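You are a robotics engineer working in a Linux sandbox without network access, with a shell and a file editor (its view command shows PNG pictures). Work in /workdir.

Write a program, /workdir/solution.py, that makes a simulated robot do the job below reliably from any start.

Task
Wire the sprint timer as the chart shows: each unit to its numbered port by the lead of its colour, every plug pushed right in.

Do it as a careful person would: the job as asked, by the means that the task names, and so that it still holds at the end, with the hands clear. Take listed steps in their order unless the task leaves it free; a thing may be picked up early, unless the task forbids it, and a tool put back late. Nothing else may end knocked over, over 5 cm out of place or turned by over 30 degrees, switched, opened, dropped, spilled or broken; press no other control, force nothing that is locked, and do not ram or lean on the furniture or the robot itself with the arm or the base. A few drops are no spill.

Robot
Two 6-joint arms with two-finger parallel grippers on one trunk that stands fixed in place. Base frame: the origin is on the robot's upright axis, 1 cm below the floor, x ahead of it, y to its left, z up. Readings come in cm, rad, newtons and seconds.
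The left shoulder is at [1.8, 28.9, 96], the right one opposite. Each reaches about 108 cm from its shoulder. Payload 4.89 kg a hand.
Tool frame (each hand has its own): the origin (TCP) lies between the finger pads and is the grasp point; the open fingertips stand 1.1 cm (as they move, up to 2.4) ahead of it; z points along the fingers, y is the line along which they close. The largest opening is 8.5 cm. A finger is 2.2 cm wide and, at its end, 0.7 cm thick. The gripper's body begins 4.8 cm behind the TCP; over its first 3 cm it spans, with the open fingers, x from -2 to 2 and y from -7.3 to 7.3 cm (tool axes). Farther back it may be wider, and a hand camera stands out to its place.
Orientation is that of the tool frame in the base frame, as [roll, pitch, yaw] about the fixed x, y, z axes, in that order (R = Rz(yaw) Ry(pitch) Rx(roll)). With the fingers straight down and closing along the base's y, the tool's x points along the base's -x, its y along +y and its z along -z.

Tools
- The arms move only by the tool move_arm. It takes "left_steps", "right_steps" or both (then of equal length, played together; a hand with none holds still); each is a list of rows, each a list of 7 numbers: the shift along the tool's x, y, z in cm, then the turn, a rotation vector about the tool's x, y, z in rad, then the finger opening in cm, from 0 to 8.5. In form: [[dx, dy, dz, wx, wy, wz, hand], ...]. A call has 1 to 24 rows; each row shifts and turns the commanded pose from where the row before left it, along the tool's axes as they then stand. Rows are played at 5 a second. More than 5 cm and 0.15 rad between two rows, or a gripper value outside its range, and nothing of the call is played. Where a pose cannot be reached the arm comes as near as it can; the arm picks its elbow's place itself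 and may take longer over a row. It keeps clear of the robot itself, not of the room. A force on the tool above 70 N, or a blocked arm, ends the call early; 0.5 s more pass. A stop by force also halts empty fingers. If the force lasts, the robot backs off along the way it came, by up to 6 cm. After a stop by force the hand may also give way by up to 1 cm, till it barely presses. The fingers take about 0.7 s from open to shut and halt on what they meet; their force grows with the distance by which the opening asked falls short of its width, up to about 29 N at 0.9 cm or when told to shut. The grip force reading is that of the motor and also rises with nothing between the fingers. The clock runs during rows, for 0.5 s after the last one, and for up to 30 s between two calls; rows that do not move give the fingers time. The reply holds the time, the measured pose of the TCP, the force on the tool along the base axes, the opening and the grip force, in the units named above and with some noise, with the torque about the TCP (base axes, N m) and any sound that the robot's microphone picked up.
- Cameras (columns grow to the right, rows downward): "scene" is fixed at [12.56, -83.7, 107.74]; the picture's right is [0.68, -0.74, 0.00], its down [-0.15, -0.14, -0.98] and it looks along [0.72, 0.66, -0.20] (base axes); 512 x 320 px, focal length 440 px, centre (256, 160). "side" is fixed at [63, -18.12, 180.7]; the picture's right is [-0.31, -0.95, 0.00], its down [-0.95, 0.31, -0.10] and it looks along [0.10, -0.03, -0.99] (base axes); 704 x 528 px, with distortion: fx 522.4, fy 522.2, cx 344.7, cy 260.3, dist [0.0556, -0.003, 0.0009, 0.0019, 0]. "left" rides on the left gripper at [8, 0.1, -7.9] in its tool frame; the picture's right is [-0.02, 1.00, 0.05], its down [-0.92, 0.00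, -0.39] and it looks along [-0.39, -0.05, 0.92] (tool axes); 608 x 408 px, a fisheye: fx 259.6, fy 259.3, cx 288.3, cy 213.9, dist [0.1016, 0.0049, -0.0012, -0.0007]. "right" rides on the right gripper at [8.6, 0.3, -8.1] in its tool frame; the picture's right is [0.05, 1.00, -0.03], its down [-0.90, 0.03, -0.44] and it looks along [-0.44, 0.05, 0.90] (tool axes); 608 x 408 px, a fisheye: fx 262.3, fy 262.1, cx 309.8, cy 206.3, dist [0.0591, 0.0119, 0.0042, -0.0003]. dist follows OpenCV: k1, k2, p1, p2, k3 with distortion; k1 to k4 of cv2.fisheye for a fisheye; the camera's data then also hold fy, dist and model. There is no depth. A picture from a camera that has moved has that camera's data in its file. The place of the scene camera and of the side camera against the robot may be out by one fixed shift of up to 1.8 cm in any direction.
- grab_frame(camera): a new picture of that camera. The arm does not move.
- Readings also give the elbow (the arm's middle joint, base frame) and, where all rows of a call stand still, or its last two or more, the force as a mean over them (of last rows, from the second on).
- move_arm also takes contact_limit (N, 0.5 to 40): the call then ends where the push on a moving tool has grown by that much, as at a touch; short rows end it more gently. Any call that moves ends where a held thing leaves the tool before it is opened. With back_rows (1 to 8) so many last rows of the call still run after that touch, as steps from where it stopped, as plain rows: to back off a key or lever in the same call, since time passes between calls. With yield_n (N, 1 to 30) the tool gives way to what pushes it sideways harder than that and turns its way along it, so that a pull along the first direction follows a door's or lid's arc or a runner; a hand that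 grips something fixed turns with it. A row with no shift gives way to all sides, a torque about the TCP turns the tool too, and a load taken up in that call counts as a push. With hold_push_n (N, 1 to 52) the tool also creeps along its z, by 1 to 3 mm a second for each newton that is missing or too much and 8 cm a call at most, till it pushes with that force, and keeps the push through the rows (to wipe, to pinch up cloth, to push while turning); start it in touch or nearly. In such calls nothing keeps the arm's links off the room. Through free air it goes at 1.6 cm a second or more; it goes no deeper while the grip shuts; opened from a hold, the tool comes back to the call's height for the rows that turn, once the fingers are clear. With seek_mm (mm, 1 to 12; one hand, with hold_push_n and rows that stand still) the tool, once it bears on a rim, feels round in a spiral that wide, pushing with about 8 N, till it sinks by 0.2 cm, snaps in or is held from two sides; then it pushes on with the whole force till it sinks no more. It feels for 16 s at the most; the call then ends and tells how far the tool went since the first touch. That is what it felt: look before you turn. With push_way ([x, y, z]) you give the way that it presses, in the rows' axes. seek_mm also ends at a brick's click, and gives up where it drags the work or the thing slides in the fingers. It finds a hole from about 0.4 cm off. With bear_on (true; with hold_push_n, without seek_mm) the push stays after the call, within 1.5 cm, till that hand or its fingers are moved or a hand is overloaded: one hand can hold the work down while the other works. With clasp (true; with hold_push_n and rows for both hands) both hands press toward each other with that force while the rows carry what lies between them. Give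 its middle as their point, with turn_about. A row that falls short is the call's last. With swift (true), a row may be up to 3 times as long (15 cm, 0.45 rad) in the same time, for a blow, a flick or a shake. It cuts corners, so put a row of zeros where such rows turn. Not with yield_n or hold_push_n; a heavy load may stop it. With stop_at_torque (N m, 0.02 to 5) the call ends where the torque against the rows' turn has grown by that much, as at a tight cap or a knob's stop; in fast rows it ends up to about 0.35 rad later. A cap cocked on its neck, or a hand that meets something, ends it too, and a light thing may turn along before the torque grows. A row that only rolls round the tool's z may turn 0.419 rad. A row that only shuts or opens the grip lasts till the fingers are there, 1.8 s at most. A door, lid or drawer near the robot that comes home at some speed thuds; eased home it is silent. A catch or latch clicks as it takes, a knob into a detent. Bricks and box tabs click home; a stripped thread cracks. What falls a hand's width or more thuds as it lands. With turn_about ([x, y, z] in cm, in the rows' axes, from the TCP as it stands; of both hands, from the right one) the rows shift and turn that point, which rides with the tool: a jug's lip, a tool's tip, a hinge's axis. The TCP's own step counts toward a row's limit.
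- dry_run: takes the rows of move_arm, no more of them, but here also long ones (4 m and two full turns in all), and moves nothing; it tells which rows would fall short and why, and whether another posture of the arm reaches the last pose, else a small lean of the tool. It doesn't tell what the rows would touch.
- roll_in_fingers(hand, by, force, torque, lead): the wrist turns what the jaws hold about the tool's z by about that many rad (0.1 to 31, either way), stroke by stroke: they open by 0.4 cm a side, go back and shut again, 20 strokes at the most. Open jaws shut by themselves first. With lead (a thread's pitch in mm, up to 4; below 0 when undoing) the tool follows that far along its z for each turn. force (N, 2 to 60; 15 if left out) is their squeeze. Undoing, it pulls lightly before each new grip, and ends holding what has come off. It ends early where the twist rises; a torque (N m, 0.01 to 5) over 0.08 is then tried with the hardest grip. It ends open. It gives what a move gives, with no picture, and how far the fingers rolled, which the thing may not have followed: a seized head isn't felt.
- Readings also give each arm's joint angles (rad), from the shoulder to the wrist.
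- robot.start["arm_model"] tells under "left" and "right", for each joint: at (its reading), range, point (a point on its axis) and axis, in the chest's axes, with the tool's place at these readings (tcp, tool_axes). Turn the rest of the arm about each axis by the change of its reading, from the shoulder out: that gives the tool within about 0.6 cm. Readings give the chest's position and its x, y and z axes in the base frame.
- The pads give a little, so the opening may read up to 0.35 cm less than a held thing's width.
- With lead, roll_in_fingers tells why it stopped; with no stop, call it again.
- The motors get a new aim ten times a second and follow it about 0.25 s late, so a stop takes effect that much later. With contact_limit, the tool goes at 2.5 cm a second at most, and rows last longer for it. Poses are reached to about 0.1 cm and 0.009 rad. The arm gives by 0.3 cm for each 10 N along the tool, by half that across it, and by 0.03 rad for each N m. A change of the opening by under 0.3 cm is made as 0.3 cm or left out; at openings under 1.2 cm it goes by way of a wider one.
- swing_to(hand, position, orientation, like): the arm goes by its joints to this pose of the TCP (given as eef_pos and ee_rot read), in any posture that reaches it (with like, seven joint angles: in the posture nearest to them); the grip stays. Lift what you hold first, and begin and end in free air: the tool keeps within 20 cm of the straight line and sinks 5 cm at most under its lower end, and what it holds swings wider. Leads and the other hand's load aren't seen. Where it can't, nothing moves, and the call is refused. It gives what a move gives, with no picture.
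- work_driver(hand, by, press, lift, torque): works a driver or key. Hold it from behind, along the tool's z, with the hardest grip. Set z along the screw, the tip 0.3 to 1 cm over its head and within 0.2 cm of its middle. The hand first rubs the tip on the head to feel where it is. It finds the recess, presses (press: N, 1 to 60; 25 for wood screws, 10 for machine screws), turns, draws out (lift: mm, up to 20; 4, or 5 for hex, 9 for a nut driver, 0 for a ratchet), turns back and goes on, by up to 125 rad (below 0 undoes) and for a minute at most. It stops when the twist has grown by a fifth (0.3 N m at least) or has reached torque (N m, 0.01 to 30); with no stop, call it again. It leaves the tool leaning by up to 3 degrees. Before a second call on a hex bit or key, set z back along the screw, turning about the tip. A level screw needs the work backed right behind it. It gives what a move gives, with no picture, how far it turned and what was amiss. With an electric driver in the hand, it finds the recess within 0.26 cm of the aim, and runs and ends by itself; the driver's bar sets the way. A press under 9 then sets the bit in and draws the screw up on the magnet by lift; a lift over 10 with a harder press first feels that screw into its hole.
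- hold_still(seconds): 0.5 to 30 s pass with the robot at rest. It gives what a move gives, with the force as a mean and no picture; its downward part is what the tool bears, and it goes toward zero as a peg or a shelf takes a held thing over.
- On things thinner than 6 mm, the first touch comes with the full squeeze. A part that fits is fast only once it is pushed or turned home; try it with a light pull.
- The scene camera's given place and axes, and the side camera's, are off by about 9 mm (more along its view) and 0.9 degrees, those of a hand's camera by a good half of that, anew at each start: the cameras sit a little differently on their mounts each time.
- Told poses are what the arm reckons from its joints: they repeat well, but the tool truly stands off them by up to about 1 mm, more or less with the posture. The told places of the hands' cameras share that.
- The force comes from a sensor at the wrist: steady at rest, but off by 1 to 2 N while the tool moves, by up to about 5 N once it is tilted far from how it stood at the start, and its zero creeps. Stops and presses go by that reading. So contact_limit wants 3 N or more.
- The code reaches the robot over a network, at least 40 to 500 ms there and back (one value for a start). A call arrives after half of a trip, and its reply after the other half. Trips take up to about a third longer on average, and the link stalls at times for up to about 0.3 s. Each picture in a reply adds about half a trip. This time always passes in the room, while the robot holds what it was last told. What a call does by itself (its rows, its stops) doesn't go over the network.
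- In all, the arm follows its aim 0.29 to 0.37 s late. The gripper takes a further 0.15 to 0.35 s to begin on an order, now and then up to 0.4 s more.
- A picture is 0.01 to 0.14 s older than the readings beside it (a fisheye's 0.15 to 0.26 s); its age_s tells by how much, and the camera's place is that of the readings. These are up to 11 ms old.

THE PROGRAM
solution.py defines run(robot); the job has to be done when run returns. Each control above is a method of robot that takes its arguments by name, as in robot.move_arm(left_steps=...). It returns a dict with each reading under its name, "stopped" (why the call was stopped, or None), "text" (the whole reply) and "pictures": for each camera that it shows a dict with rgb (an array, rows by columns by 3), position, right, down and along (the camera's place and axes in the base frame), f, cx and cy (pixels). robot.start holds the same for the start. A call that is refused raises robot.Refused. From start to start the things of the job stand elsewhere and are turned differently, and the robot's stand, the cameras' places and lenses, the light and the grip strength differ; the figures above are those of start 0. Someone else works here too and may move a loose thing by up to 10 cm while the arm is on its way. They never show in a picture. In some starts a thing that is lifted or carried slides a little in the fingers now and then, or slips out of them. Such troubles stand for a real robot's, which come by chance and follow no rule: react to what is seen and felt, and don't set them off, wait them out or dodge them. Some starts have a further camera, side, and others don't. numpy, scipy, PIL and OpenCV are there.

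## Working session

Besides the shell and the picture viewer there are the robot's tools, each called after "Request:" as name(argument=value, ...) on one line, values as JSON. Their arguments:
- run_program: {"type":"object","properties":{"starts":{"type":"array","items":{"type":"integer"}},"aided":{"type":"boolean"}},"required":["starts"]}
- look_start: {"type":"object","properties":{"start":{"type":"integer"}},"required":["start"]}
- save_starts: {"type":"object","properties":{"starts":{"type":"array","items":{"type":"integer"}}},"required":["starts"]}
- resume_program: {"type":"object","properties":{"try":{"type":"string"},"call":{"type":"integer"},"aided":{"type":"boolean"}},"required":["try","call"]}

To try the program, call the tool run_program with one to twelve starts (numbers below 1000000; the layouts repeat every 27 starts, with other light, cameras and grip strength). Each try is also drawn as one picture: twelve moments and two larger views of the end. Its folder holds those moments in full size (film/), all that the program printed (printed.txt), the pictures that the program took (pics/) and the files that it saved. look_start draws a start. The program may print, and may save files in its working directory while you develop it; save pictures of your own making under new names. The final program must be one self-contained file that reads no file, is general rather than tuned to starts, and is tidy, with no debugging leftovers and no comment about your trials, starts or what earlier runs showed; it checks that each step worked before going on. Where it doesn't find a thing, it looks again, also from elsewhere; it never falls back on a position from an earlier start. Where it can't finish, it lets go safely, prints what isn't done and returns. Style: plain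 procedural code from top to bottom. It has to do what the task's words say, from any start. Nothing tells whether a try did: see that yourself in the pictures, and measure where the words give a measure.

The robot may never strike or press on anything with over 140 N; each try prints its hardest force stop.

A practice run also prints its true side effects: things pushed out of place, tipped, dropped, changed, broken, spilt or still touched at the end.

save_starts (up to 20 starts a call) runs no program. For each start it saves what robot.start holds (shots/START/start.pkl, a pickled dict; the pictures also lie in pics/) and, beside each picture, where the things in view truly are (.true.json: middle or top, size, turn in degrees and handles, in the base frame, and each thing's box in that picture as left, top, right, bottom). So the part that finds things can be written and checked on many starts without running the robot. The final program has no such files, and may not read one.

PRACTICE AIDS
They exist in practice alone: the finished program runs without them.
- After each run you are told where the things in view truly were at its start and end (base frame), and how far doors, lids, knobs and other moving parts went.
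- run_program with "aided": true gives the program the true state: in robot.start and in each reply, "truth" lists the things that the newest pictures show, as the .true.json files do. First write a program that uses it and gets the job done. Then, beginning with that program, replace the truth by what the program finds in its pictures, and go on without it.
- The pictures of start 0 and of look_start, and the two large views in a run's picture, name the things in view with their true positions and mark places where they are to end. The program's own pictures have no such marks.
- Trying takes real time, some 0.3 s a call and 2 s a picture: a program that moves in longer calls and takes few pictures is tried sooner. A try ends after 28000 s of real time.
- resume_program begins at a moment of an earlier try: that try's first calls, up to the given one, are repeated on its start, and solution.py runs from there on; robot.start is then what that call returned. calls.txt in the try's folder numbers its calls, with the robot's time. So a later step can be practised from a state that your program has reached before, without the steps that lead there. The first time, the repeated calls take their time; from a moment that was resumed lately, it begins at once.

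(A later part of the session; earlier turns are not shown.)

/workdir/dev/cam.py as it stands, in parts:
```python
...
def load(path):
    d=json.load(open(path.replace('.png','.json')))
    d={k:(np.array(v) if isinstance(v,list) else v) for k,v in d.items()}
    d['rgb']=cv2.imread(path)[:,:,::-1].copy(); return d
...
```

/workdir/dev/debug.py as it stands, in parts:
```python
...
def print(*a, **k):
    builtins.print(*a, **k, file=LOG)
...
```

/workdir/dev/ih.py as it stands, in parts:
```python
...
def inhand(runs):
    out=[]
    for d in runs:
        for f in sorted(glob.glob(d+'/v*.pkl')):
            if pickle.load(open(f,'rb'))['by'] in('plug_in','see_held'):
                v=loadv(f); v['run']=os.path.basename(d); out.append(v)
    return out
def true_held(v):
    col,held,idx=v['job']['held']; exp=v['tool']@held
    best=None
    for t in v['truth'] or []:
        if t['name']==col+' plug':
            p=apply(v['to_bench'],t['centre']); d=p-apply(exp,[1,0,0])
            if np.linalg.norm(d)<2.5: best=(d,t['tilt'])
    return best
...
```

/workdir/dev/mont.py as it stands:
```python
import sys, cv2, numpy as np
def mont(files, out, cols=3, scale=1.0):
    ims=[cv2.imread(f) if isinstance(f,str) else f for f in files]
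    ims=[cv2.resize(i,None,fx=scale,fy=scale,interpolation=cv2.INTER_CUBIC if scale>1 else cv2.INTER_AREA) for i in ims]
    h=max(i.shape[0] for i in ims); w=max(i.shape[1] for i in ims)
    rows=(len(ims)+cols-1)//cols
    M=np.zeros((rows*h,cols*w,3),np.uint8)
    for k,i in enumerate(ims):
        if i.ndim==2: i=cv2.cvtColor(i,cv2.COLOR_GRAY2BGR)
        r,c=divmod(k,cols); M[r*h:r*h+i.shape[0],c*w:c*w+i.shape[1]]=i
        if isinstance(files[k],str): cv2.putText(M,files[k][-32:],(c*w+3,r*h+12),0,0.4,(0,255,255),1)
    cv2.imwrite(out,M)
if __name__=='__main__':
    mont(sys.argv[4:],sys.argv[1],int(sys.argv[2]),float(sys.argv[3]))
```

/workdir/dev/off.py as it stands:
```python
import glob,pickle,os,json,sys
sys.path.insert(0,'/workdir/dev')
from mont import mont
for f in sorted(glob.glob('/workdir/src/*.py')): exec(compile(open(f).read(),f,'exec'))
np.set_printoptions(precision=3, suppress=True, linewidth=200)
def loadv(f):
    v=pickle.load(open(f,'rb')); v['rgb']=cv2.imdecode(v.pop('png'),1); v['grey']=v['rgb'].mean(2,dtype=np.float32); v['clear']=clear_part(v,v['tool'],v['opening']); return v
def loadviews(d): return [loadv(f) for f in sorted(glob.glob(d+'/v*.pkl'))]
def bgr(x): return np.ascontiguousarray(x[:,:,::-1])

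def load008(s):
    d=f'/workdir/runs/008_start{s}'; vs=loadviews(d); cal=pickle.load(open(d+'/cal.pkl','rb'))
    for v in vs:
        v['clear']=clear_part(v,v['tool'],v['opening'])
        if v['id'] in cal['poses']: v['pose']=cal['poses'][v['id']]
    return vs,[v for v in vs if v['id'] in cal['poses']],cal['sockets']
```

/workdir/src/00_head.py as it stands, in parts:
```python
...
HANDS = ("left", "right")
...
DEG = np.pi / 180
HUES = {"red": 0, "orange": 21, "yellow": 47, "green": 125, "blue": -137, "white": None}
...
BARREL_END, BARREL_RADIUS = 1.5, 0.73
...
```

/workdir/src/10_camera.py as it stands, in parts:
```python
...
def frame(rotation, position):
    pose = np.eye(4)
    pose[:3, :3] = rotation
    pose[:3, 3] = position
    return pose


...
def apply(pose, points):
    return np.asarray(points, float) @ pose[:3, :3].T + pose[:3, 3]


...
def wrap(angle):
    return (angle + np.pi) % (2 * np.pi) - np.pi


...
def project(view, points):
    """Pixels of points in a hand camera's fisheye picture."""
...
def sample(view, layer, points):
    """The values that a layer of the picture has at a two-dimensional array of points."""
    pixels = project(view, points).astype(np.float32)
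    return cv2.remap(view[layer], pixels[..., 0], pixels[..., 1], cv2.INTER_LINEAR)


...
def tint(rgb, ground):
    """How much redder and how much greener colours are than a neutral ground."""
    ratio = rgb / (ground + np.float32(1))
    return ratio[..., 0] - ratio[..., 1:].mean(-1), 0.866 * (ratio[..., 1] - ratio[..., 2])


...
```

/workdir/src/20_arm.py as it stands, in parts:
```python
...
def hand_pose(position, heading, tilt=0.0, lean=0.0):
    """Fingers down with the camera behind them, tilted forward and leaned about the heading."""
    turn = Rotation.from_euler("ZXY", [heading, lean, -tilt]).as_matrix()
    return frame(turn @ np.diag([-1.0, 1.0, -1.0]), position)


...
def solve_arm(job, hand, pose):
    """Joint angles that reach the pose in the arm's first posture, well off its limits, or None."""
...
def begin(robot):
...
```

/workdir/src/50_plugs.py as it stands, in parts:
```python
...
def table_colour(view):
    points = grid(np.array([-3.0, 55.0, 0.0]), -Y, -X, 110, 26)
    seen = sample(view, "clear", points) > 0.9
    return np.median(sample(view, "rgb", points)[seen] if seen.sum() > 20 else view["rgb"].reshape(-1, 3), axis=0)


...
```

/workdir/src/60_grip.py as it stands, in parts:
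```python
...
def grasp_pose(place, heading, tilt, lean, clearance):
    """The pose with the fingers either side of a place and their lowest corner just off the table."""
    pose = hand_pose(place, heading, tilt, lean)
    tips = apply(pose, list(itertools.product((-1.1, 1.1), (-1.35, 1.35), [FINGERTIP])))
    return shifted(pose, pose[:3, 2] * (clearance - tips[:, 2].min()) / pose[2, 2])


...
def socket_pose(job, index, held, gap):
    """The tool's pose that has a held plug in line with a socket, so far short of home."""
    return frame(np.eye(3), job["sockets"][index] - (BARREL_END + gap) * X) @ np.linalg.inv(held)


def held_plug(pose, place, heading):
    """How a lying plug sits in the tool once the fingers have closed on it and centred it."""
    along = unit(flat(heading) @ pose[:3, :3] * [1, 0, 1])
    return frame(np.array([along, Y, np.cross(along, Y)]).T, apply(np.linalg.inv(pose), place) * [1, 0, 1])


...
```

```bash
cd /workdir && cat >> src/50_plugs.py <<'E'


def barrel_outline(radius):
    """Points on the outline of a barrel of this radius, as it is seen from behind and above."""
    ends = [(along, radius * np.sin(angle), radius * np.cos(angle))
            for along, angles in ((BARREL_END, np.arange(5, 70, 8)), (-BARREL_END, np.arange(85, 145, 7)))
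            for angle in np.r_[angles, -angles] * DEG]
    return np.array(ends)


def fit_held(job, view, colour, held):
    """How a plug truly sits between the fingers, and how well the picture bears that out."""
    rgb, neutral = cv2.GaussianBlur(np.float32(view["rgb"]), (0, 0), 0.6), table_colour(view)
    if HUES[colour] is None:
        shade = (rgb / neutral).min(2) - 0.3
    else:
        red, green = tint(rgb, neutral)
        off = wrap(np.arctan2(green, red) - HUES[colour] * DEG - job["palette"][view["hand"]]["shift"])
        shade = np.hypot(red, green) * (np.abs(off) < 0.6) / job["palette"][view["hand"]][colour]
    view["shade"] = np.float32(np.maximum(shade, 0))
    best = np.array([0.0, 0.3, 0.0])
    for spans in ((1.2, 1.0, 0.4), (0.3, 0.25, 0.08)):
        trials = best + spans * np.array(list(itertools.product(np.linspace(-1, 1, 25), repeat=3)))
        turns = Rotation.from_rotvec(np.outer(-trials[:, 2], Y)).as_matrix()
        shifts = np.outer(trials[:, 0], X) + np.outer(trials[:, 1], Z)
        inner, outer = (sample(view, "shade", apply(view["tool"] @ held, barrel_outline(radius) @ turns.transpose(0, 2, 1) + shifts[:, None]))
                        for radius in (BARREL_RADIUS - 0.07, BARREL_RADIUS + 0.07))
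        support = np.tanh(4 * (inner - outer)).mean(1)
        choice = np.argmax(support - 0.03 * np.log1p((trials / (0.1, 0.15, 0.07)) ** 2).sum(1))
        best = trials[choice]
    print("FIT", best / (1, 1, DEG), support[choice])
    return held @ frame(turns[choice], shifts[choice]), support[choice]
E
cd dev; cat > t5.py <<'E'
from ih import *
import time, builtins, off
off.print=lambda *a:None
vs=inhand(sorted(glob.glob('../runs/'+sys.argv[1]+'*'))); E=[]
for v in vs:
    col,held,idx=v['job']['held']; th=true_held(v); t=time.time()
    h,s=fit_held(v['job'],v,col,held); d=np.linalg.inv(held)@h; c=apply(d,[1,0,0])-X; pitch=np.arcsin(d[2,0])/DEG
    tip=apply(d,[4.5,0,0])[2]; tt=th[0][2]+3.5*np.sin((th[1]-90)*DEG-np.arcsin((v['tool']@held)[2,0])) if th else np.nan
    E.append(tip-tt)
    print(f"{v['run'][9:]}:{v['id']} {col:6} s{s:.2f} fit {c[0]:.2f} {c[2]:.2f} {pitch:.1f} tip {tip:.2f}", f"| {th[0][0]:.2f} {th[0][2]:.2f} {th[1]-90} tip {tt:.2f}" if th else '')
print(np.nanmean(E),np.nanstd(E),time.time()-t)
E
python t5.py 009
```

```text
16:20 white  s0.76 fit -0.00 -0.13 -4.6 tip -0.41 | -0.05 -0.04 0 tip -0.06
16:27 white  s0.73 fit 0.02 -0.09 -4.6 tip -0.37 | -0.01 -0.01 0 tip -0.01
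16:31 blue   s0.83 fit 0.02 -0.05 -3.4 tip -0.26 | 0.04 -0.03 0 tip -0.04
16:41 red    s0.91 fit -0.00 -0.09 -3.1 tip -0.27 | -0.05 -0.03 0 tip -0.04
16:51 red    s0.89 fit -0.00 -0.07 -4.6 tip -0.35 | -0.00 -0.08 -1 tip -0.15
16:55 yellow s0.88 fit -0.00 -0.09 -3.4 tip -0.30 | -0.07 -0.06 0 tip -0.05
16:59 yellow s0.86 fit -0.00 -0.10 -3.8 tip -0.33 | -0.06 -0.07 0 tip -0.06
16:63 orange s0.65 fit -0.00 -0.06 -4.2 tip -0.32 
16:70 orange s0.85 fit 0.02 -0.09 -1.9 tip -0.20 
16:74 green  s0.79 fit -0.00 -0.11 -4.6 tip -0.39 | -0.13 -0.11 0 tip -0.10
16:78 green  s0.86 fit -0.00 -0.08 -3.8 tip -0.31 | -0.03 -0.04 -1 tip -0.09
16:85 blue   s0.78 fit -0.00 -0.08 -3.8 tip -0.31 | -0.02 -0.03 0 tip -0.02
2:20 blue   s0.69 fit -0.00 -0.07 -1.9 tip -0.18 | -0.03 0.00 0 tip 0.01
2:24 blue   s0.85 fit 0.02 -0.05 -4.6 tip -0.33 | -0.02 0.03 0 tip 0.01
2:28 white  s0.66 fit 0.04 -0.14 -14.9 tip -1.04 | -0.20 0.08 -2 tip -0.03
2:32 white  s0.56 fit 0.00 -0.10 -0.0 tip -0.10 | -0.10 0.05 0 tip 0.06
2:36 green  s0.85 fit -0.00 -0.07 -3.4 tip -0.28 | -0.09 0.00 0 tip 0.01
2:52 yellow s0.87 fit -0.00 -0.03 -2.3 tip -0.17 | -0.03 0.08 0 tip 0.09
2:59 orange s0.91 fit -0.00 -0.09 -3.4 tip -0.30 
2:78 yellow s0.93 fit -0.00 -0.08 -2.7 tip -0.24 | -0.19 0.04 -1 tip -0.03
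2:82 red    s0.86 fit -0.00 -0.07 -3.1 tip -0.25 | 0.00 -0.04 0 tip -0.03
2:89 red    s0.90 fit -0.00 -0.09 -3.1 tip -0.27 | -0.10 0.02 -1 tip -0.02
2:93 red    s0.74 fit -0.00 -0.02 -3.1 tip -0.21 | -0.02 0.06 0 tip 0.07
23:20 blue   s0.76 fit -0.00 -0.07 -3.4 tip -0.28 | -0.10 0.03 0 tip 0.04
23:24 blue   s0.82 fit 0.02 -0.08 -3.8 tip -0.31 | -0.00 -0.02 0 tip -0.03
23:28 orange s0.83 fit 0.02 -0.06 -4.2 tip -0.32 
23:32 orange s0.93 fit -0.00 -0.09 -3.1 tip -0.27 
23:36 white  s0.60 fit 0.09 -0.16 -9.9 tip -0.77 | -0.08 -0.02 0 tip -0.02
23:43 white  s0.69 fit -0.06 0.36 19.1 tip 1.50 | -0.08 0.45 9 tip 1.00
23:47 red    s0.93 fit -0.00 -0.06 -2.7 tip -0.22 | -0.08 -0.08 0 tip -0.09
23:51 red    s0.90 fit 0.02 -0.07 -3.1 tip -0.25 | -0.02 -0.02 0 tip -0.03
23:55 white  s0.58 fit 0.08 -0.14 -12.2 tip -0.88 | -0.06 -0.01 0 tip -0.01
23:59 yellow s0.92 fit 0.02 -0.06 -2.7 tip -0.22 | -0.07 -0.01 0 tip -0.03
23:63 yellow s0.92 fit 0.02 -0.06 -2.7 tip -0.22 | -0.03 -0.03 0 tip -0.04
23:70 green  s0.89 fit 0.02 -0.08 -3.8 tip -0.31 | -0.04 -0.07 0 tip -0.06
23:89 green  s0.89 fit -0.00 -0.10 -2.7 tip -0.26 | -0.10 -0.05 0 tip -0.05
9:20 white  s0.51 fit -0.03 -0.04 -0.4 tip -0.06 | 0.00 -0.01 0 tip -0.01
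9:27 white  s0.45 fit -0.05 -0.06 -0.4 tip -0.08 | -0.13 0.02 0 tip 0.00
9:31 blue   s0.80 fit -0.00 -0.02 -3.8 tip -0.25 | -0.03 -0.00 0 tip -0.00
9:35 blue   s0.77 fit 0.02 0.05 -1.1 tip -0.02 | 0.07 0.04 5 tip 0.33
9:39 red    s0.85 fit 0.05 -0.09 -5.7 tip -0.44 | -0.02 -0.02 -3 tip -0.19
9:43 orange s0.82 fit -0.03 -0.09 -4.2 tip -0.34 
9:50 red    s0.84 fit 0.05 -0.05 -1.9 tip -0.16 | -0.05 0.11 2 tip 0.20
9:54 yellow s0.89 fit 0.02 -0.06 -2.7 tip -0.22 | -0.11 -0.01 1 tip 0.03
9:58 yellow s0.81 fit 0.02 -0.00 -4.2 tip -0.26 | 0.08 0.02 0 tip 0.00
9:65 orange s0.81 fit -0.03 -0.10 -3.8 tip -0.33 
9:72 green  s0.81 fit 0.05 -0.08 -2.7 tip -0.24 | -0.06 0.07 0 tip 0.06
9:85 green  s0.81 fit 0.02 -0.13 -3.4 tip -0.34 | -0.06 -0.00 1 tip 0.04
-0.277684016422502 0.21830345164700068 0.18358635902404785
```

```bash
cd /workdir/dev && cat > t6.py <<'E'
from ih import *
vs=[v for v in inhand(sorted(glob.glob('../runs/009*'))) if v['job']['held'][0]=='white' or v['id'] in (55,59,58)]; ims=[];gs=[]
for v in vs:
    col,held,idx=v['job']['held']; c=project(v,apply(v['tool']@held,[0,0,0])).astype(int)
    im=bgr(v['rgb'])[c[1]-62:c[1]+62,c[0]-26:c[0]+26][::-1,::-1]; ims.append(im)
    g=np.log(cv2.GaussianBlur(im.astype(np.float32).mean(2),(0,0),0.8)+20); e=np.hypot(*np.gradient(g)); gs.append((255*np.tanh(e/0.05)).astype(np.uint8))
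mont(ims+gs,'/tmp/a.png',len(ims),2.8)
E
python t6.py
```

```text
(no output)
```

View /tmp/a.png

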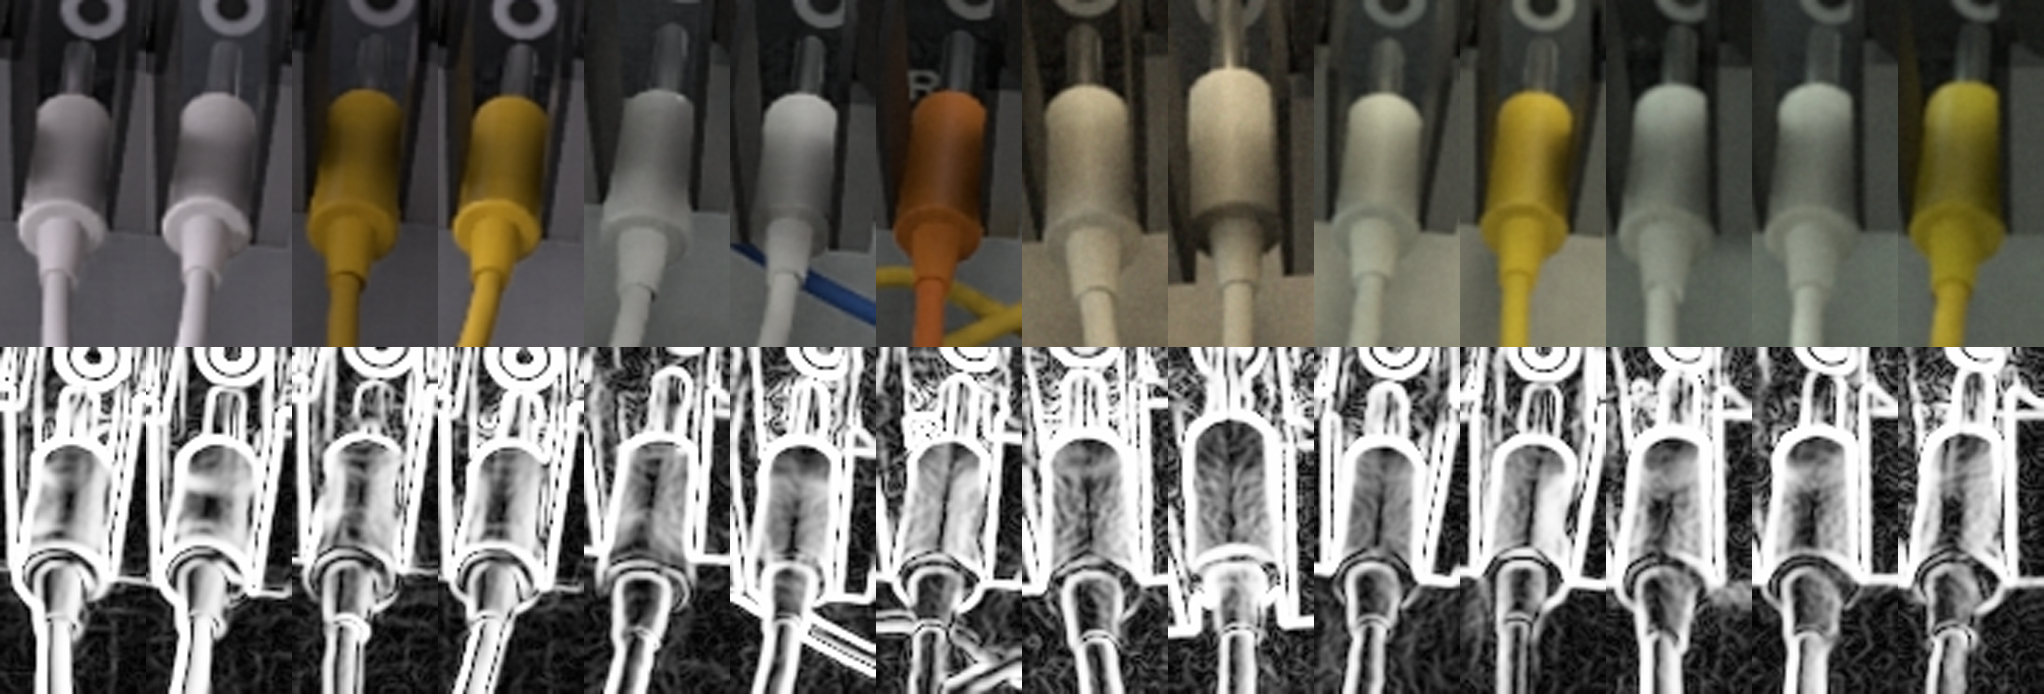

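```bash
cd /workdir/dev && cat > t6.py <<'E'
from ih import *
vs=inhand(sorted(glob.glob('../runs/009*')))
P={0.73:[],0.32:[]}
al=np.arange(-3.2,-0.9,0.04)
for v in vs:
    col,held,idx=v['job']['held']; th=true_held(v)
    if th and th[1]!=90: continue
    v['l']=np.log(cv2.GaussianBlur(v['rgb'].max(2).astype(np.float32),(0,0),0.6)+20)
    for r in P:
        a=np.linspace(-0.9,0.9,9); pts=np.stack([al[:,None]+0*a,0*al[:,None]+r*np.sin(a),0*al[:,None]+r*np.cos(a)],-1)
        p=sample(v,'l',apply(v['tool']@held,pts)).mean(1); k=4
        rid=p[k:-k]-np.maximum(p[:-2*k],p[2*k:]) if r>0.5 else np.minimum(p[:-2*k],p[2*k:])-p[k:-k]
        m=(abs(al[k:-k]+(1.5 if r>.5 else 2.55))<0.3); i=np.argmax(np.where(m,rid,-9)); P[r].append((al[k+i],rid[i],col=='white'))
for r in P: A=np.array(P[r]); print(r,np.median(A[:,0]),A[:,0].std(),np.percentile(A[:,1],[0,10,50,90])); print(A[A[:,2]>0,:2].T)
E
python t6.py
```

```text
0.73 -1.6799999999999988 0.15297965795726481 [-0.048 -0.025  0.008  0.041]
[[-1.8   -1.8   -1.68  -1.8   -1.76  -1.72  -1.76 ]
 [ 0.015  0.002  0.008  0.034  0.017 -0.024 -0.013]]
0.32 -2.6799999999999997 0.13425442740671673 [-0.007 -0.004  0.029  0.085]
[[-2.28  -2.36  -2.72  -2.8   -2.8   -2.6   -2.64 ]
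 [-0.007 -0.006  0.016  0.048  0.008  0.02   0.034]]
```

```bash
cd /workdir/dev && cat > t7.py <<'E'
from off import *
class R: pass
def jobfor(s):
    r=R(); r.start=pickle.load(open(f'../shots/{s}/start.pkl','rb')); job=begin(r); T={}
    for f in glob.glob(f'../shots/{s}/pics/*.true.json'):
        tr=json.load(open(f)); tr=tr if isinstance(tr,list) else tr['things']
        for t in tr: T[t['name']]=t
    return job,T
job,T=jobfor(2); print({k:v for k,v in T.items() if 'plug' not in k and 'lead' not in k})
for s in (0,4,16,20,22):
    job,T=jobfor(s); cal=pickle.load(open(f'../runs/008_start{s}/cal.pkl','rb')); job.update(sockets=cal['sockets'],to_bench=cal['to_bench'])
    B=np.linalg.inv(cal['to_bench']['left']); print(s,B[:3,3],round(np.arctan2(B[1,0],B[0,0])/DEG))
    for h in HANDS:
        row=[]
        for i in range(11,-1,-1):
            ok='--'
            for tilt in (12,20,28,36):
                p=np.array([0,0,.73]); held=held_plug(grasp_pose(p-0.3*X,0,tilt*DEG,0,0.2),p,0)
                if solve_arm(job,h,socket_pose(job,i,held,-1.5)) is not None: ok=str(tilt); break
            row.append(ok)
        print('  ',h[0],' '.join(row),'| dead headings at (-20,0):',[a for a in range(-180,180,4) if solve_arm(job,h,hand_pose([-20,0,3],a*DEG,12*DEG)) is None])
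E
python t7.py
```

```text
{}
0 [ 89.562 -27.783  74.889] -13
   l 20 20 28 36 -- -- -- -- -- -- -- -- | dead headings at (-20,0): [-180, -176, -172, -168, -164, -160, -156, -152, -148, -144, -140, -136, -132, -128, -124, 60, 64, 68, 72, 76, 80, 84, 88, 92, 96, 100, 104, 108, 112, 116, 120, 124, 128, 132, 136, 140, 144, 148, 152, 156, 160, 164, 168, 172, 176]
   r -- 28 12 12 12 12 12 12 12 12 12 12 | dead headings at (-20,0): [-168, -164, -160, -156]
4 [76.592 19.85  74.288] 13
   l 12 12 12 12 12 12 12 12 12 12 12 28 | dead headings at (-20,0): [148, 152, 156, 160]
   r -- -- -- 28 20 12 12 12 12 12 12 12 | dead headings at (-20,0): [-160, -156, -152, -148]
16 [80.782 28.664 73.158] 13
   l 12 12 12 12 12 12 12 12 12 12 12 20 | dead headings at (-20,0): [156, 160, 164, 168]
   r -- -- -- -- -- -- 36 28 20 12 12 12 | dead headings at (-20,0): [-160, -156, -152, -148]
20 [ 78.431 -30.16   73.19 ] -14
   l 12 12 12 20 20 28 36 -- -- -- -- -- | dead headings at (-20,0): [144, 148, 152, 156]
   r 12 12 12 12 12 12 12 12 12 12 12 12 | dead headings at (-20,0): [-168, -164, -160, -156]
22 [84.129 -9.246 73.553] -10
   l 12 12 12 12 12 12 12 12 20 36 -- -- | dead headings at (-20,0): [156, 160, 164, 168]
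   r -- -- 20 12 12 12 12 12 12 12 12 12 | dead headings at (-20,0): [-156, -152, -148, -144]
```

```bash
cd /workdir && ls -la . src dev runs && cat build.sh && cat src/00_head.py src/10_camera.py src/20_arm.py
```

```text
.:
total 88
drwxr-xr-x  8 agent agent  4096 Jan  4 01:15 .
drwxr-xr-x 22 root  root   4096 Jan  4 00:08 ..
-rw-r--r--  1 agent agent   118 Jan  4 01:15 build.sh
drwxr-xr-x  2 agent agent  4096 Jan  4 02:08 dev
drwxr-xr-x  2 agent agent  4096 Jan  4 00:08 pics
drwxr-xr-x 21 agent agent  4096 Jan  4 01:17 runs
drwxr-xr-x 33 agent agent  4096 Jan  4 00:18 shots
-rw-r--r--  1 agent agent 49356 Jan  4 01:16 solution.py
drwxr-xr-x  2 agent agent  4096 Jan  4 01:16 src
drwxr-xr-x  3 agent agent  4096 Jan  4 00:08 start0

dev:
total 116
drwxr-xr-x 2 agent agent 4096 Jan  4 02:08 .
drwxr-xr-x 8 agent agent 4096 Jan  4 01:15 ..
-rw-r--r-- 1 agent agent 1848 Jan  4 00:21 cam.py
-rw-r--r-- 1 agent agent 1995 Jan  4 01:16 debug.py
-rw-r--r-- 1 agent agent  925 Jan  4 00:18 e1.py
-rw-r--r-- 1 agent agent 1168 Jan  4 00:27 e2.py
-rw-r--r-- 1 agent agent 1228 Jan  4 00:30 e3.py
-rw-r--r-- 1 agent agent 2022 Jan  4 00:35 e4.py
-rw-r--r-- 1 agent agent 2305 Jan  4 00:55 e5.py
-rw-r--r-- 1 agent agent 1063 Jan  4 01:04 e6.py
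-rw-r--r-- 1 agent agent  152 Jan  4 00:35 fixcal.py
-rw-r--r-- 1 agent agent 1541 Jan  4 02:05 ih.py
-rw-r--r-- 1 agent agent 1347 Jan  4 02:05 lg.py
-rw-r--r-- 1 agent agent 2504 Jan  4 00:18 lib0.py
-rw-r--r-- 1 agent agent  783 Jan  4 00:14 mont.py
-rw-r--r-- 1 agent agent  881 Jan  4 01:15 off.py
-rw-r--r-- 1 agent agent  778 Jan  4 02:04 ov.py
-rw-r--r-- 1 agent agent  772 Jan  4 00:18 stats_.py
-rw-r--r-- 1 agent agent  430 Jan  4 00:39 sv.py
-rw-r--r-- 1 agent agent 1375 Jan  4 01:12 t1.py
-rw-r--r-- 1 agent agent 1624 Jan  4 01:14 t2.py
-rw-r--r-- 1 agent agent 1059 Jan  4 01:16 t3.py
-rw-r--r-- 1 agent agent 1030 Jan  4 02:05 t4.py
-rw-r--r-- 1 agent agent  697 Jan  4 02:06 t5.py
-rw-r--r-- 1 agent agent  853 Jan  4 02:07 t6.py
-rw-r--r-- 1 agent agent 1193 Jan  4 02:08 t7.py
-rw-r--r-- 1 agent agent  954 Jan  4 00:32 t_ba.py
-rw-r--r-- 1 agent agent 1556 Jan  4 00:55 t_grip.py
-rw-r--r-- 1 agent agent 1816 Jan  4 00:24 t_rough.py

runs:
total 84
drwxr-xr-x 21 agent agent 4096 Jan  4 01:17 .
drwxr-xr-x  8 agent agent 4096 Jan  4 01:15 ..
drwxr-xr-x  4 agent agent 4096 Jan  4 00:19 003_start2
drwxr-xr-x  4 agent agent 4096 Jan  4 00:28 004_start2
drwxr-xr-x  4 agent agent 4096 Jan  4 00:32 005_start0
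drwxr-xr-x  4 agent agent 4096 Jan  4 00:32 005_start16
drwxr-xr-x  4 agent agent 4096 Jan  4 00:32 005_start2
drwxr-xr-x  4 agent agent 4096 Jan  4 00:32 005_start20
drwxr-xr-x  4 agent agent 4096 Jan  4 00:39 006_start2
drwxr-xr-x  4 agent agent 4096 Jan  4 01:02 007_start2
drwxr-xr-x  4 agent agent 4096 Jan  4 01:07 008_start0
drwxr-xr-x  4 agent agent 4096 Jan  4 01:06 008_start16
drwxr-xr-x  4 agent agent 4096 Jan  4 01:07 008_start20
drwxr-xr-x  4 agent agent 4096 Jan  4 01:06 008_start22
drwxr-xr-x  4 agent agent 4096 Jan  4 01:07 008_start23
drwxr-xr-x  4 agent agent 4096 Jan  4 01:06 008_start4
drwxr-xr-x  4 agent agent 4096 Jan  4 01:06 008_start9
drwxr-xr-x  4 agent agent 4096 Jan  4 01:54 009_start16
drwxr-xr-x  4 agent agent 4096 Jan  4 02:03 009_start2
drwxr-xr-x  4 agent agent 4096 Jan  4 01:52 009_start23
drwxr-xr-x  4 agent agent 4096 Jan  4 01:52 009_start9

src:
total 76
drwxr-xr-x 2 agent agent 4096 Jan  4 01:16 .
drwxr-xr-x 8 agent agent 4096 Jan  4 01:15 ..
-rw-r--r-- 1 agent agent 1426 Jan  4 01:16 00_head.py
-rw-r--r-- 1 agent agent 4925 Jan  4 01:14 10_camera.py
-rw-r--r-- 1 agent agent 6874 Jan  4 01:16 20_arm.py
-rw-r--r-- 1 agent agent 9135 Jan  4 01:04 30_survey.py
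-rw-r--r-- 1 agent agent 5578 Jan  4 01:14 40_chart.py
-rw-r--r-- 1 agent agent 9405 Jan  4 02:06 50_plugs.py
-rw-r--r-- 1 agent agent 7460 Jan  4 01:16 60_grip.py
-rw-r--r-- 1 agent agent 4423 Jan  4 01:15 70_wire.py
cd /workdir; cat src/*.py dev/debug.py $1 > solution.py; python -c "import ast;ast.parse(open('solution.py').read())"
"""Wire the sprint timer as its chart shows."""
import functools
import itertools

import cv2
import numpy as np
from scipy import ndimage
from scipy.optimize import least_squares, linear_sum_assignment, minimize
from scipy.spatial.transform import Rotation

HANDS = ("left", "right")
SIDE = {"left": 1, "right": -1}
OTHER = {"left": "right", "right": "left"}
X, Y, Z = np.eye(3)
DEG = np.pi / 180

HUES = {"red": 0, "orange": 21, "yellow": 47, "green": 125, "blue": -137, "white": None}
LEADS = len(HUES)
SOCKET_HEIGHT = 4.0
ROW_HEIGHT, ROW_TOP, ROW_END = 8.5, 12.5, 41.5
RING_RADII = (0.4, 0.8)

ROW, BAR = 40, 120

# A plug, along its axis from the middle of its barrel, in cm.
BARREL_END, BARREL_RADIUS = 1.5, 0.73
PIN_END, PIN_RADIUS = 4.5, 0.32
SLEEVE_END, CORD_RADIUS = -2.5, 0.25
CELL = 0.1

FINGERTIP = 2.42
WIDE_OPEN = 8.5
TRAVEL_HEIGHT = 15.5
CARRY_HEIGHT = 10.0
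PARKING = np.array([-20.0, 52.0, 30.0])
SURVEY_POSES = ((-6, 28, 12, 0, 35), (-10, 18, 10, 0, 0), (-12, 14, 12, -55, 10),
                (-12, 8, 12, 55, 10), (-6, 6, 12, 0, 35), (-12, 2, 15, 0, 50))
CHART_POSES = ((4, 0, 25, 0, 60), (2, 7, 27, -12, 55), (-2, 3, 24, -5, 65), (6, 10, 28, -20, 50))
OVERVIEW_POSES = ((-14, 19, 25, 0), (-16, 26, 27, 0), (-20, 15, 24, 10))
BARREL_GRIPS = (-0.3, -0.7, -1.1, 0.1)
OTHER_GRIPS = (2.9, 3.6, 4.3, -3.0)
PULL_LIMIT = 8.0
ENTRY_TRIES = ((0, 0), (0, -0.3), (0, 0.3), (0.25, 0), (-0.25, 0), (0, -0.6), (0, 0.6))


# ---------------------------------------------------------------- geometry and cameras

def frame(rotation, position):
    pose = np.eye(4)
    pose[:3, :3] = rotation
    pose[:3, 3] = position
    return pose


def shifted(pose, shift):
    return frame(pose[:3, :3], pose[:3, 3] + shift)


def apply(pose, points):
    return np.asarray(points, float) @ pose[:3, :3].T + pose[:3, 3]


def unit(vector):
    return np.asarray(vector, float) / (np.linalg.norm(vector, axis=-1, keepdims=True) + 1e-12)


def wrap(angle):
    return (angle + np.pi) % (2 * np.pi) - np.pi


def flat(angle):
    return np.array([np.cos(angle), np.sin(angle), 0.0])


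def project(view, points):
    """Pixels of points in a hand camera's fisheye picture."""
    x, y, z = np.moveaxis((points - view["pose"][:3, 3]) @ view["pose"][:3, :3], -1, 0)
    radius = np.hypot(x, y) + 1e-9
    angle = np.arctan2(radius, z)
    scale = angle * np.polyval([*view["dist"][3::-1], 1.0], angle * angle) / radius
    return np.stack([view["f"] * x * scale + view["cx"], view["fy"] * y * scale + view["cy"]], -1)


def rays(view, pixels):
    pixels = np.asarray(pixels, float)
    x = (pixels[..., 0] - view["cx"]) / view["f"]
    y = (pixels[..., 1] - view["cy"]) / view["fy"]
    radius = np.hypot(x, y) + 1e-9
    angles = np.linspace(0, 1.5, 600)
    angle = np.interp(radius, angles * np.polyval([*view["dist"][3::-1], 1.0], angles ** 2), angles)
    local = np.stack([x / radius * np.sin(angle), y / radius * np.sin(angle), np.cos(angle)], -1)
    return local @ view["pose"][:3, :3].T


def on_plane(view, pixels, point, normal):
    ways = rays(view, pixels)
    eye = view["pose"][:3, 3]
    return eye + ways * (np.dot(point - eye, normal) / (ways @ normal))[..., None]


def grid(corner, column_step, row_step, columns, rows):
    across, down = np.meshgrid(np.arange(columns), np.arange(rows))
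    return corner + across[..., None] * np.asarray(column_step) + down[..., None] * np.asarray(row_step)


def sample(view, layer, points):
    """The values that a layer of the picture has at a two-dimensional array of points."""
    pixels = project(view, points).astype(np.float32)
    return cv2.remap(view[layer], pixels[..., 0], pixels[..., 1], cv2.INTER_LINEAR)


def make_view(picture, hand):
    axes = np.array([picture["right"], picture["down"], picture["along"]], float).T
    told = frame(Rotation.from_matrix(axes).as_matrix(), picture["position"])
    rgb = np.ascontiguousarray(picture["rgb"])
    view = {key: picture[key] for key in ("f", "fy", "cx", "cy", "dist")}
    view.update(hand=hand, told=told, pose=told, rgb=rgb, grey=rgb.mean(2, dtype=np.float32))
    return view


def gripper_boxes(opening):
    """The corners of boxes, in the tool frame, that together hold the gripper and its camera."""
    half, tip = opening / 2, np.interp(opening, (3.0, 5.0, 8.5), (FINGERTIP, 2.1, 1.1))
    boxes = [((-1.1, 1.1), (half, half + 0.7), (tip - 0.7, tip)),
             ((-1.1, 1.1), (half, half + 1.3), (tip - 3.8, tip - 0.7)),
             ((-1.4, 1.4), (half, half + 2.2), (tip - 5.0, tip - 3.8)),
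             ((-2.0, 2.0), (half, half + 4.0), (tip - 7.0, tip - 5.0)),
             ((-2.0, 2.0), (0.0, 7.3), (-9.0, tip - 7.0)),
             ((-5.5, 4.0), (0.0, 4.5), (-20.0, -8.5)),
             ((4.0, 9.8), (0.0, 2.5), (-12.5, -8.5))]
    corners = np.array([list(itertools.product(*box)) for box in boxes])
    return np.concatenate([corners, corners * [1, -1, 1]])


def clear_part(view, tool, opening):
    """One where the picture shows the room, zero on the gripper and outside the lens's circle."""
    hidden = np.zeros(view["grey"].shape, np.uint8)
    for corners in gripper_boxes(opening):
        if corners[:, 2].max() > -8:
            cv2.fillConvexPoly(hidden, cv2.convexHull(project(view, apply(tool, corners)).astype(np.int32)), 1)
    rows, columns = np.indices(hidden.shape)
    hidden[np.hypot(columns - view["cx"], rows - view["cy"]) > 1.12 * view["f"]] = 1
    return 1 - cv2.dilate(hidden, np.ones((9, 9), np.uint8)).astype(np.float32)


def tint(rgb, ground):
    """How much redder and how much greener colours are than a neutral ground."""
    ratio = rgb / (ground + np.float32(1))
    return ratio[..., 0] - ratio[..., 1:].mean(-1), 0.866 * (ratio[..., 1] - ratio[..., 2])


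def peaks(score, least, size):
    """Local maxima of a score map as (column, row, score), best first, to a part of a cell."""
    top = (score >= cv2.dilate(score, np.ones((size, size), np.uint8))) & (score > least)
    top[[0, -1], :] = top[:, [0, -1]] = False
    found = []
    for row, column in zip(*np.nonzero(top)):
        offsets = [0.5 * (a - c) / min(a - 2 * b + c, -1e-9)
                   for a, b, c in (score[row, column - 1:column + 2], score[row - 1:row + 2, column])]
        found.append((column + offsets[0], row + offsets[1], score[row, column]))
    return sorted(found, key=lambda peak: -peak[2])


# ---------------------------------------------------------------- arms

def hand_pose(position, heading, tilt=0.0, lean=0.0):
    """Fingers down with the camera behind them, tilted forward and leaned about the heading."""
    turn = Rotation.from_euler("ZXY", [heading, lean, -tilt]).as_matrix()
    return frame(turn @ np.diag([-1.0, 1.0, -1.0]), position)


def hand_angles(pose):
    heading, lean, back = Rotation.from_matrix(pose[:3, :3] @ np.diag([-1.0, 1.0, -1.0])).as_euler("ZXY")
    return np.array([heading, -back, lean])


def reading(job, hand, name):
    return np.array(job["reply"][f"{hand}_{name}"], float)


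def measured(job, hand):
    turn = Rotation.from_euler("xyz", reading(job, hand, "ee_rot")).as_matrix()
    return job["to_bench"][hand] @ frame(turn, reading(job, hand, "eef_pos"))


def force(job, hand):
    return job["to_bench"][hand][:3, :3] @ reading(job, hand, "ft_force")


def forward(job, hand, joints):
    """The tool's pose at these joint angles, with each joint's place and axis."""
    model = job["robot"].start["arm_model"][hand]
    points, axes = np.array(model["point"]), np.array(model["axis"])
    turns = Rotation.from_rotvec(axes * (joints - model["at"])[:, None]).as_matrix()
    rotation, origin = np.eye(3), np.array(job["robot"].start["chest position"], float)
    for index, turn in enumerate(turns):
        place = origin + rotation @ points[index]
        axes[index] = rotation @ axes[index]
        rotation = rotation @ turn
        origin = place - rotation @ points[index]
        points[index] = place
    return frame(rotation @ np.array(model["tool_axes"]).T, origin + rotation @ model["tcp"]), points, axes


def solve_arm(job, hand, pose):
    """Joint angles that reach the pose in the arm's first posture, well off its limits, or None."""
    model = job["robot"].start["arm_model"][hand]
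    low, high = np.array(model["range"]).T
    low, high = low + [0.1, 0.1, 0, 0.25, 0.1, 0.1, -9], high - [0.1, 0.1, 0, 0.25, 0.1, 0.1, -9]
    joints = np.array(model["at"], float)
    pose = np.linalg.solve(job["to_bench"][hand], pose)
    for _ in range(30):
        now, points, axes = forward(job, hand, joints)
        error = np.r_[(pose[:3, 3] - now[:3, 3]) / 30,
                      Rotation.from_matrix(pose[:3, :3] @ now[:3, :3].T).as_rotvec()]
        if np.abs(error).max() < 0.002:
            joints[6] = wrap(joints[6])
            return joints if abs(joints[6]) < model["range"][6][1] - 0.04 else None
        slopes = np.r_[np.cross(axes, now[:3, 3] - points).T / 30, axes.T]
        step = slopes.T @ np.linalg.solve(slopes @ slopes.T + 1e-3 * np.eye(6), error)
        joints = np.clip(joints + step * min(1.0, 0.6 / np.abs(step).max()), low, high)
    return None


def rows_through(pose, goals, opening, step):
    rows = []
    for goal in goals:
        turn = Rotation.from_matrix(pose[:3, :3].T @ goal[:3, :3]).as_rotvec()
        shift = goal[:3, 3] - pose[:3, 3]
        count = int(np.ceil(max(0.5, np.linalg.norm(shift) / step, np.linalg.norm(turn) / 0.145)))
        for index in range(count):
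            axes = pose[:3, :3] @ Rotation.from_rotvec(turn * index / count).as_matrix()
            rows.append([float(value) for value in (*(axes.T @ shift / count), *(turn / count), opening)])
        pose = goal
    return rows


def move(job, hand, *goals, step=4.5, **options):
    """Go straight through the goals. True if the hand was not stopped and came near the last."""
    rows = rows_through(job["aim"][hand], goals, job["opening"][hand], step)
    for first in range(0, len(rows), 24):
        job["reply"] = job["robot"].move_arm(**{f"{hand}_steps": rows[first:first + 24]}, **options)
        if job["reply"]["stopped"]:
            break
    miss = np.linalg.inv(goals[-1]) @ measured(job, hand)
    arrived = (not job["reply"]["stopped"] and np.linalg.norm(miss[:3, 3]) < 1.2
               and Rotation.from_matrix(miss[:3, :3]).magnitude() < 0.1)
    job["aim"][hand] = goals[-1] if arrived else measured(job, hand)
    return arrived


def rest(job):
    job["reply"] = job["robot"].hold_still(seconds=0.5)


def grip(job, hand, opening):
    job["opening"][hand] = opening
    move(job, hand, job["aim"][hand])
    return float(reading(job, hand, "grip_width"))


def raised(pose, height):
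    return shifted(pose, max(0.0, height - pose[2, 3]) * Z)


def within_reach(job, hand, pose):
    """The pose, drawn toward the robot as far as is needed for the arm to reach it."""
    inward = unit((job["to_bench"][hand][:3, 3] - pose[:3, 3]) * [1, 1, 0])
    for distance in (0, 3, 6, 10, 14):
        if solve_arm(job, hand, shifted(pose, distance * inward)) is not None:
            return shifted(pose, distance * inward)
    return pose


def way_over(job, hand, goal, height):
    """Poses that rise to a height, cross there and sink to the goal, turning the way the wrist can."""
    start = job["aim"][hand]
    first, last = hand_angles(start), hand_angles(goal)
    joints = solve_arm(job, hand, goal)
    swing = 0.0
    if joints is not None:
        upright = np.array(job["robot"].start["arm_model"][hand]["axis"])[:, 2]
        swing = (upright * (joints - reading(job, hand, "joint angles")))[[0, 6]].sum()
    last[0] = first[0] + swing + wrap(last[0] - first[0] - swing)
    up, over = (raised(pose, height)[:3, 3] for pose in (start, goal))
    count = int(max(np.linalg.norm(over - up) / 4.4, np.linalg.norm(last - first) / 0.135)) + 2
    way = [hand_pose(up + part * (over - up), *(first + part * (last - first)))
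           for part in np.linspace(0, 1, count)]
    return [within_reach(job, hand, pose) for pose in way] + [goal]


def travel(job, hand, goal, **options):
    return move(job, hand, *way_over(job, hand, goal, TRAVEL_HEIGHT), **options)


def look(job, hand):
    """A picture from a hand at rest, placed by that camera's calibrated mount."""
    rest(job)
    view = make_view(job["robot"].grab_frame(camera=hand)["pictures"][hand], hand)
    view["pose"] = job["to_bench"][hand] @ view["told"] @ job["mount"][hand]
    view["tool"] = measured(job, hand)
    view["opening"] = float(reading(job, hand, "grip_width"))
    view["clear"] = clear_part(view, view["tool"], view["opening"])
    return view


def begin(robot):
    job = {"robot": robot, "reply": robot.start, "palette": {}, "plugged": {}, "setbacks": []}
    job["to_bench"] = {hand: np.eye(4) for hand in HANDS}
    job["aim"] = {hand: measured(job, hand) for hand in HANDS}
    job["opening"] = {hand: WIDE_OPEN for hand in HANDS}
    job["mount"] = {hand: np.eye(4) for hand in HANDS}
    return job


def change_frame(job, hand, origin):
    """Reckon this hand's poses from now on in the frame that has this pose."""
    job["to_bench"][hand] = np.linalg.solve(origin, job["to_bench"][hand])
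    job["aim"][hand] = np.linalg.solve(origin, job["aim"][hand])
```

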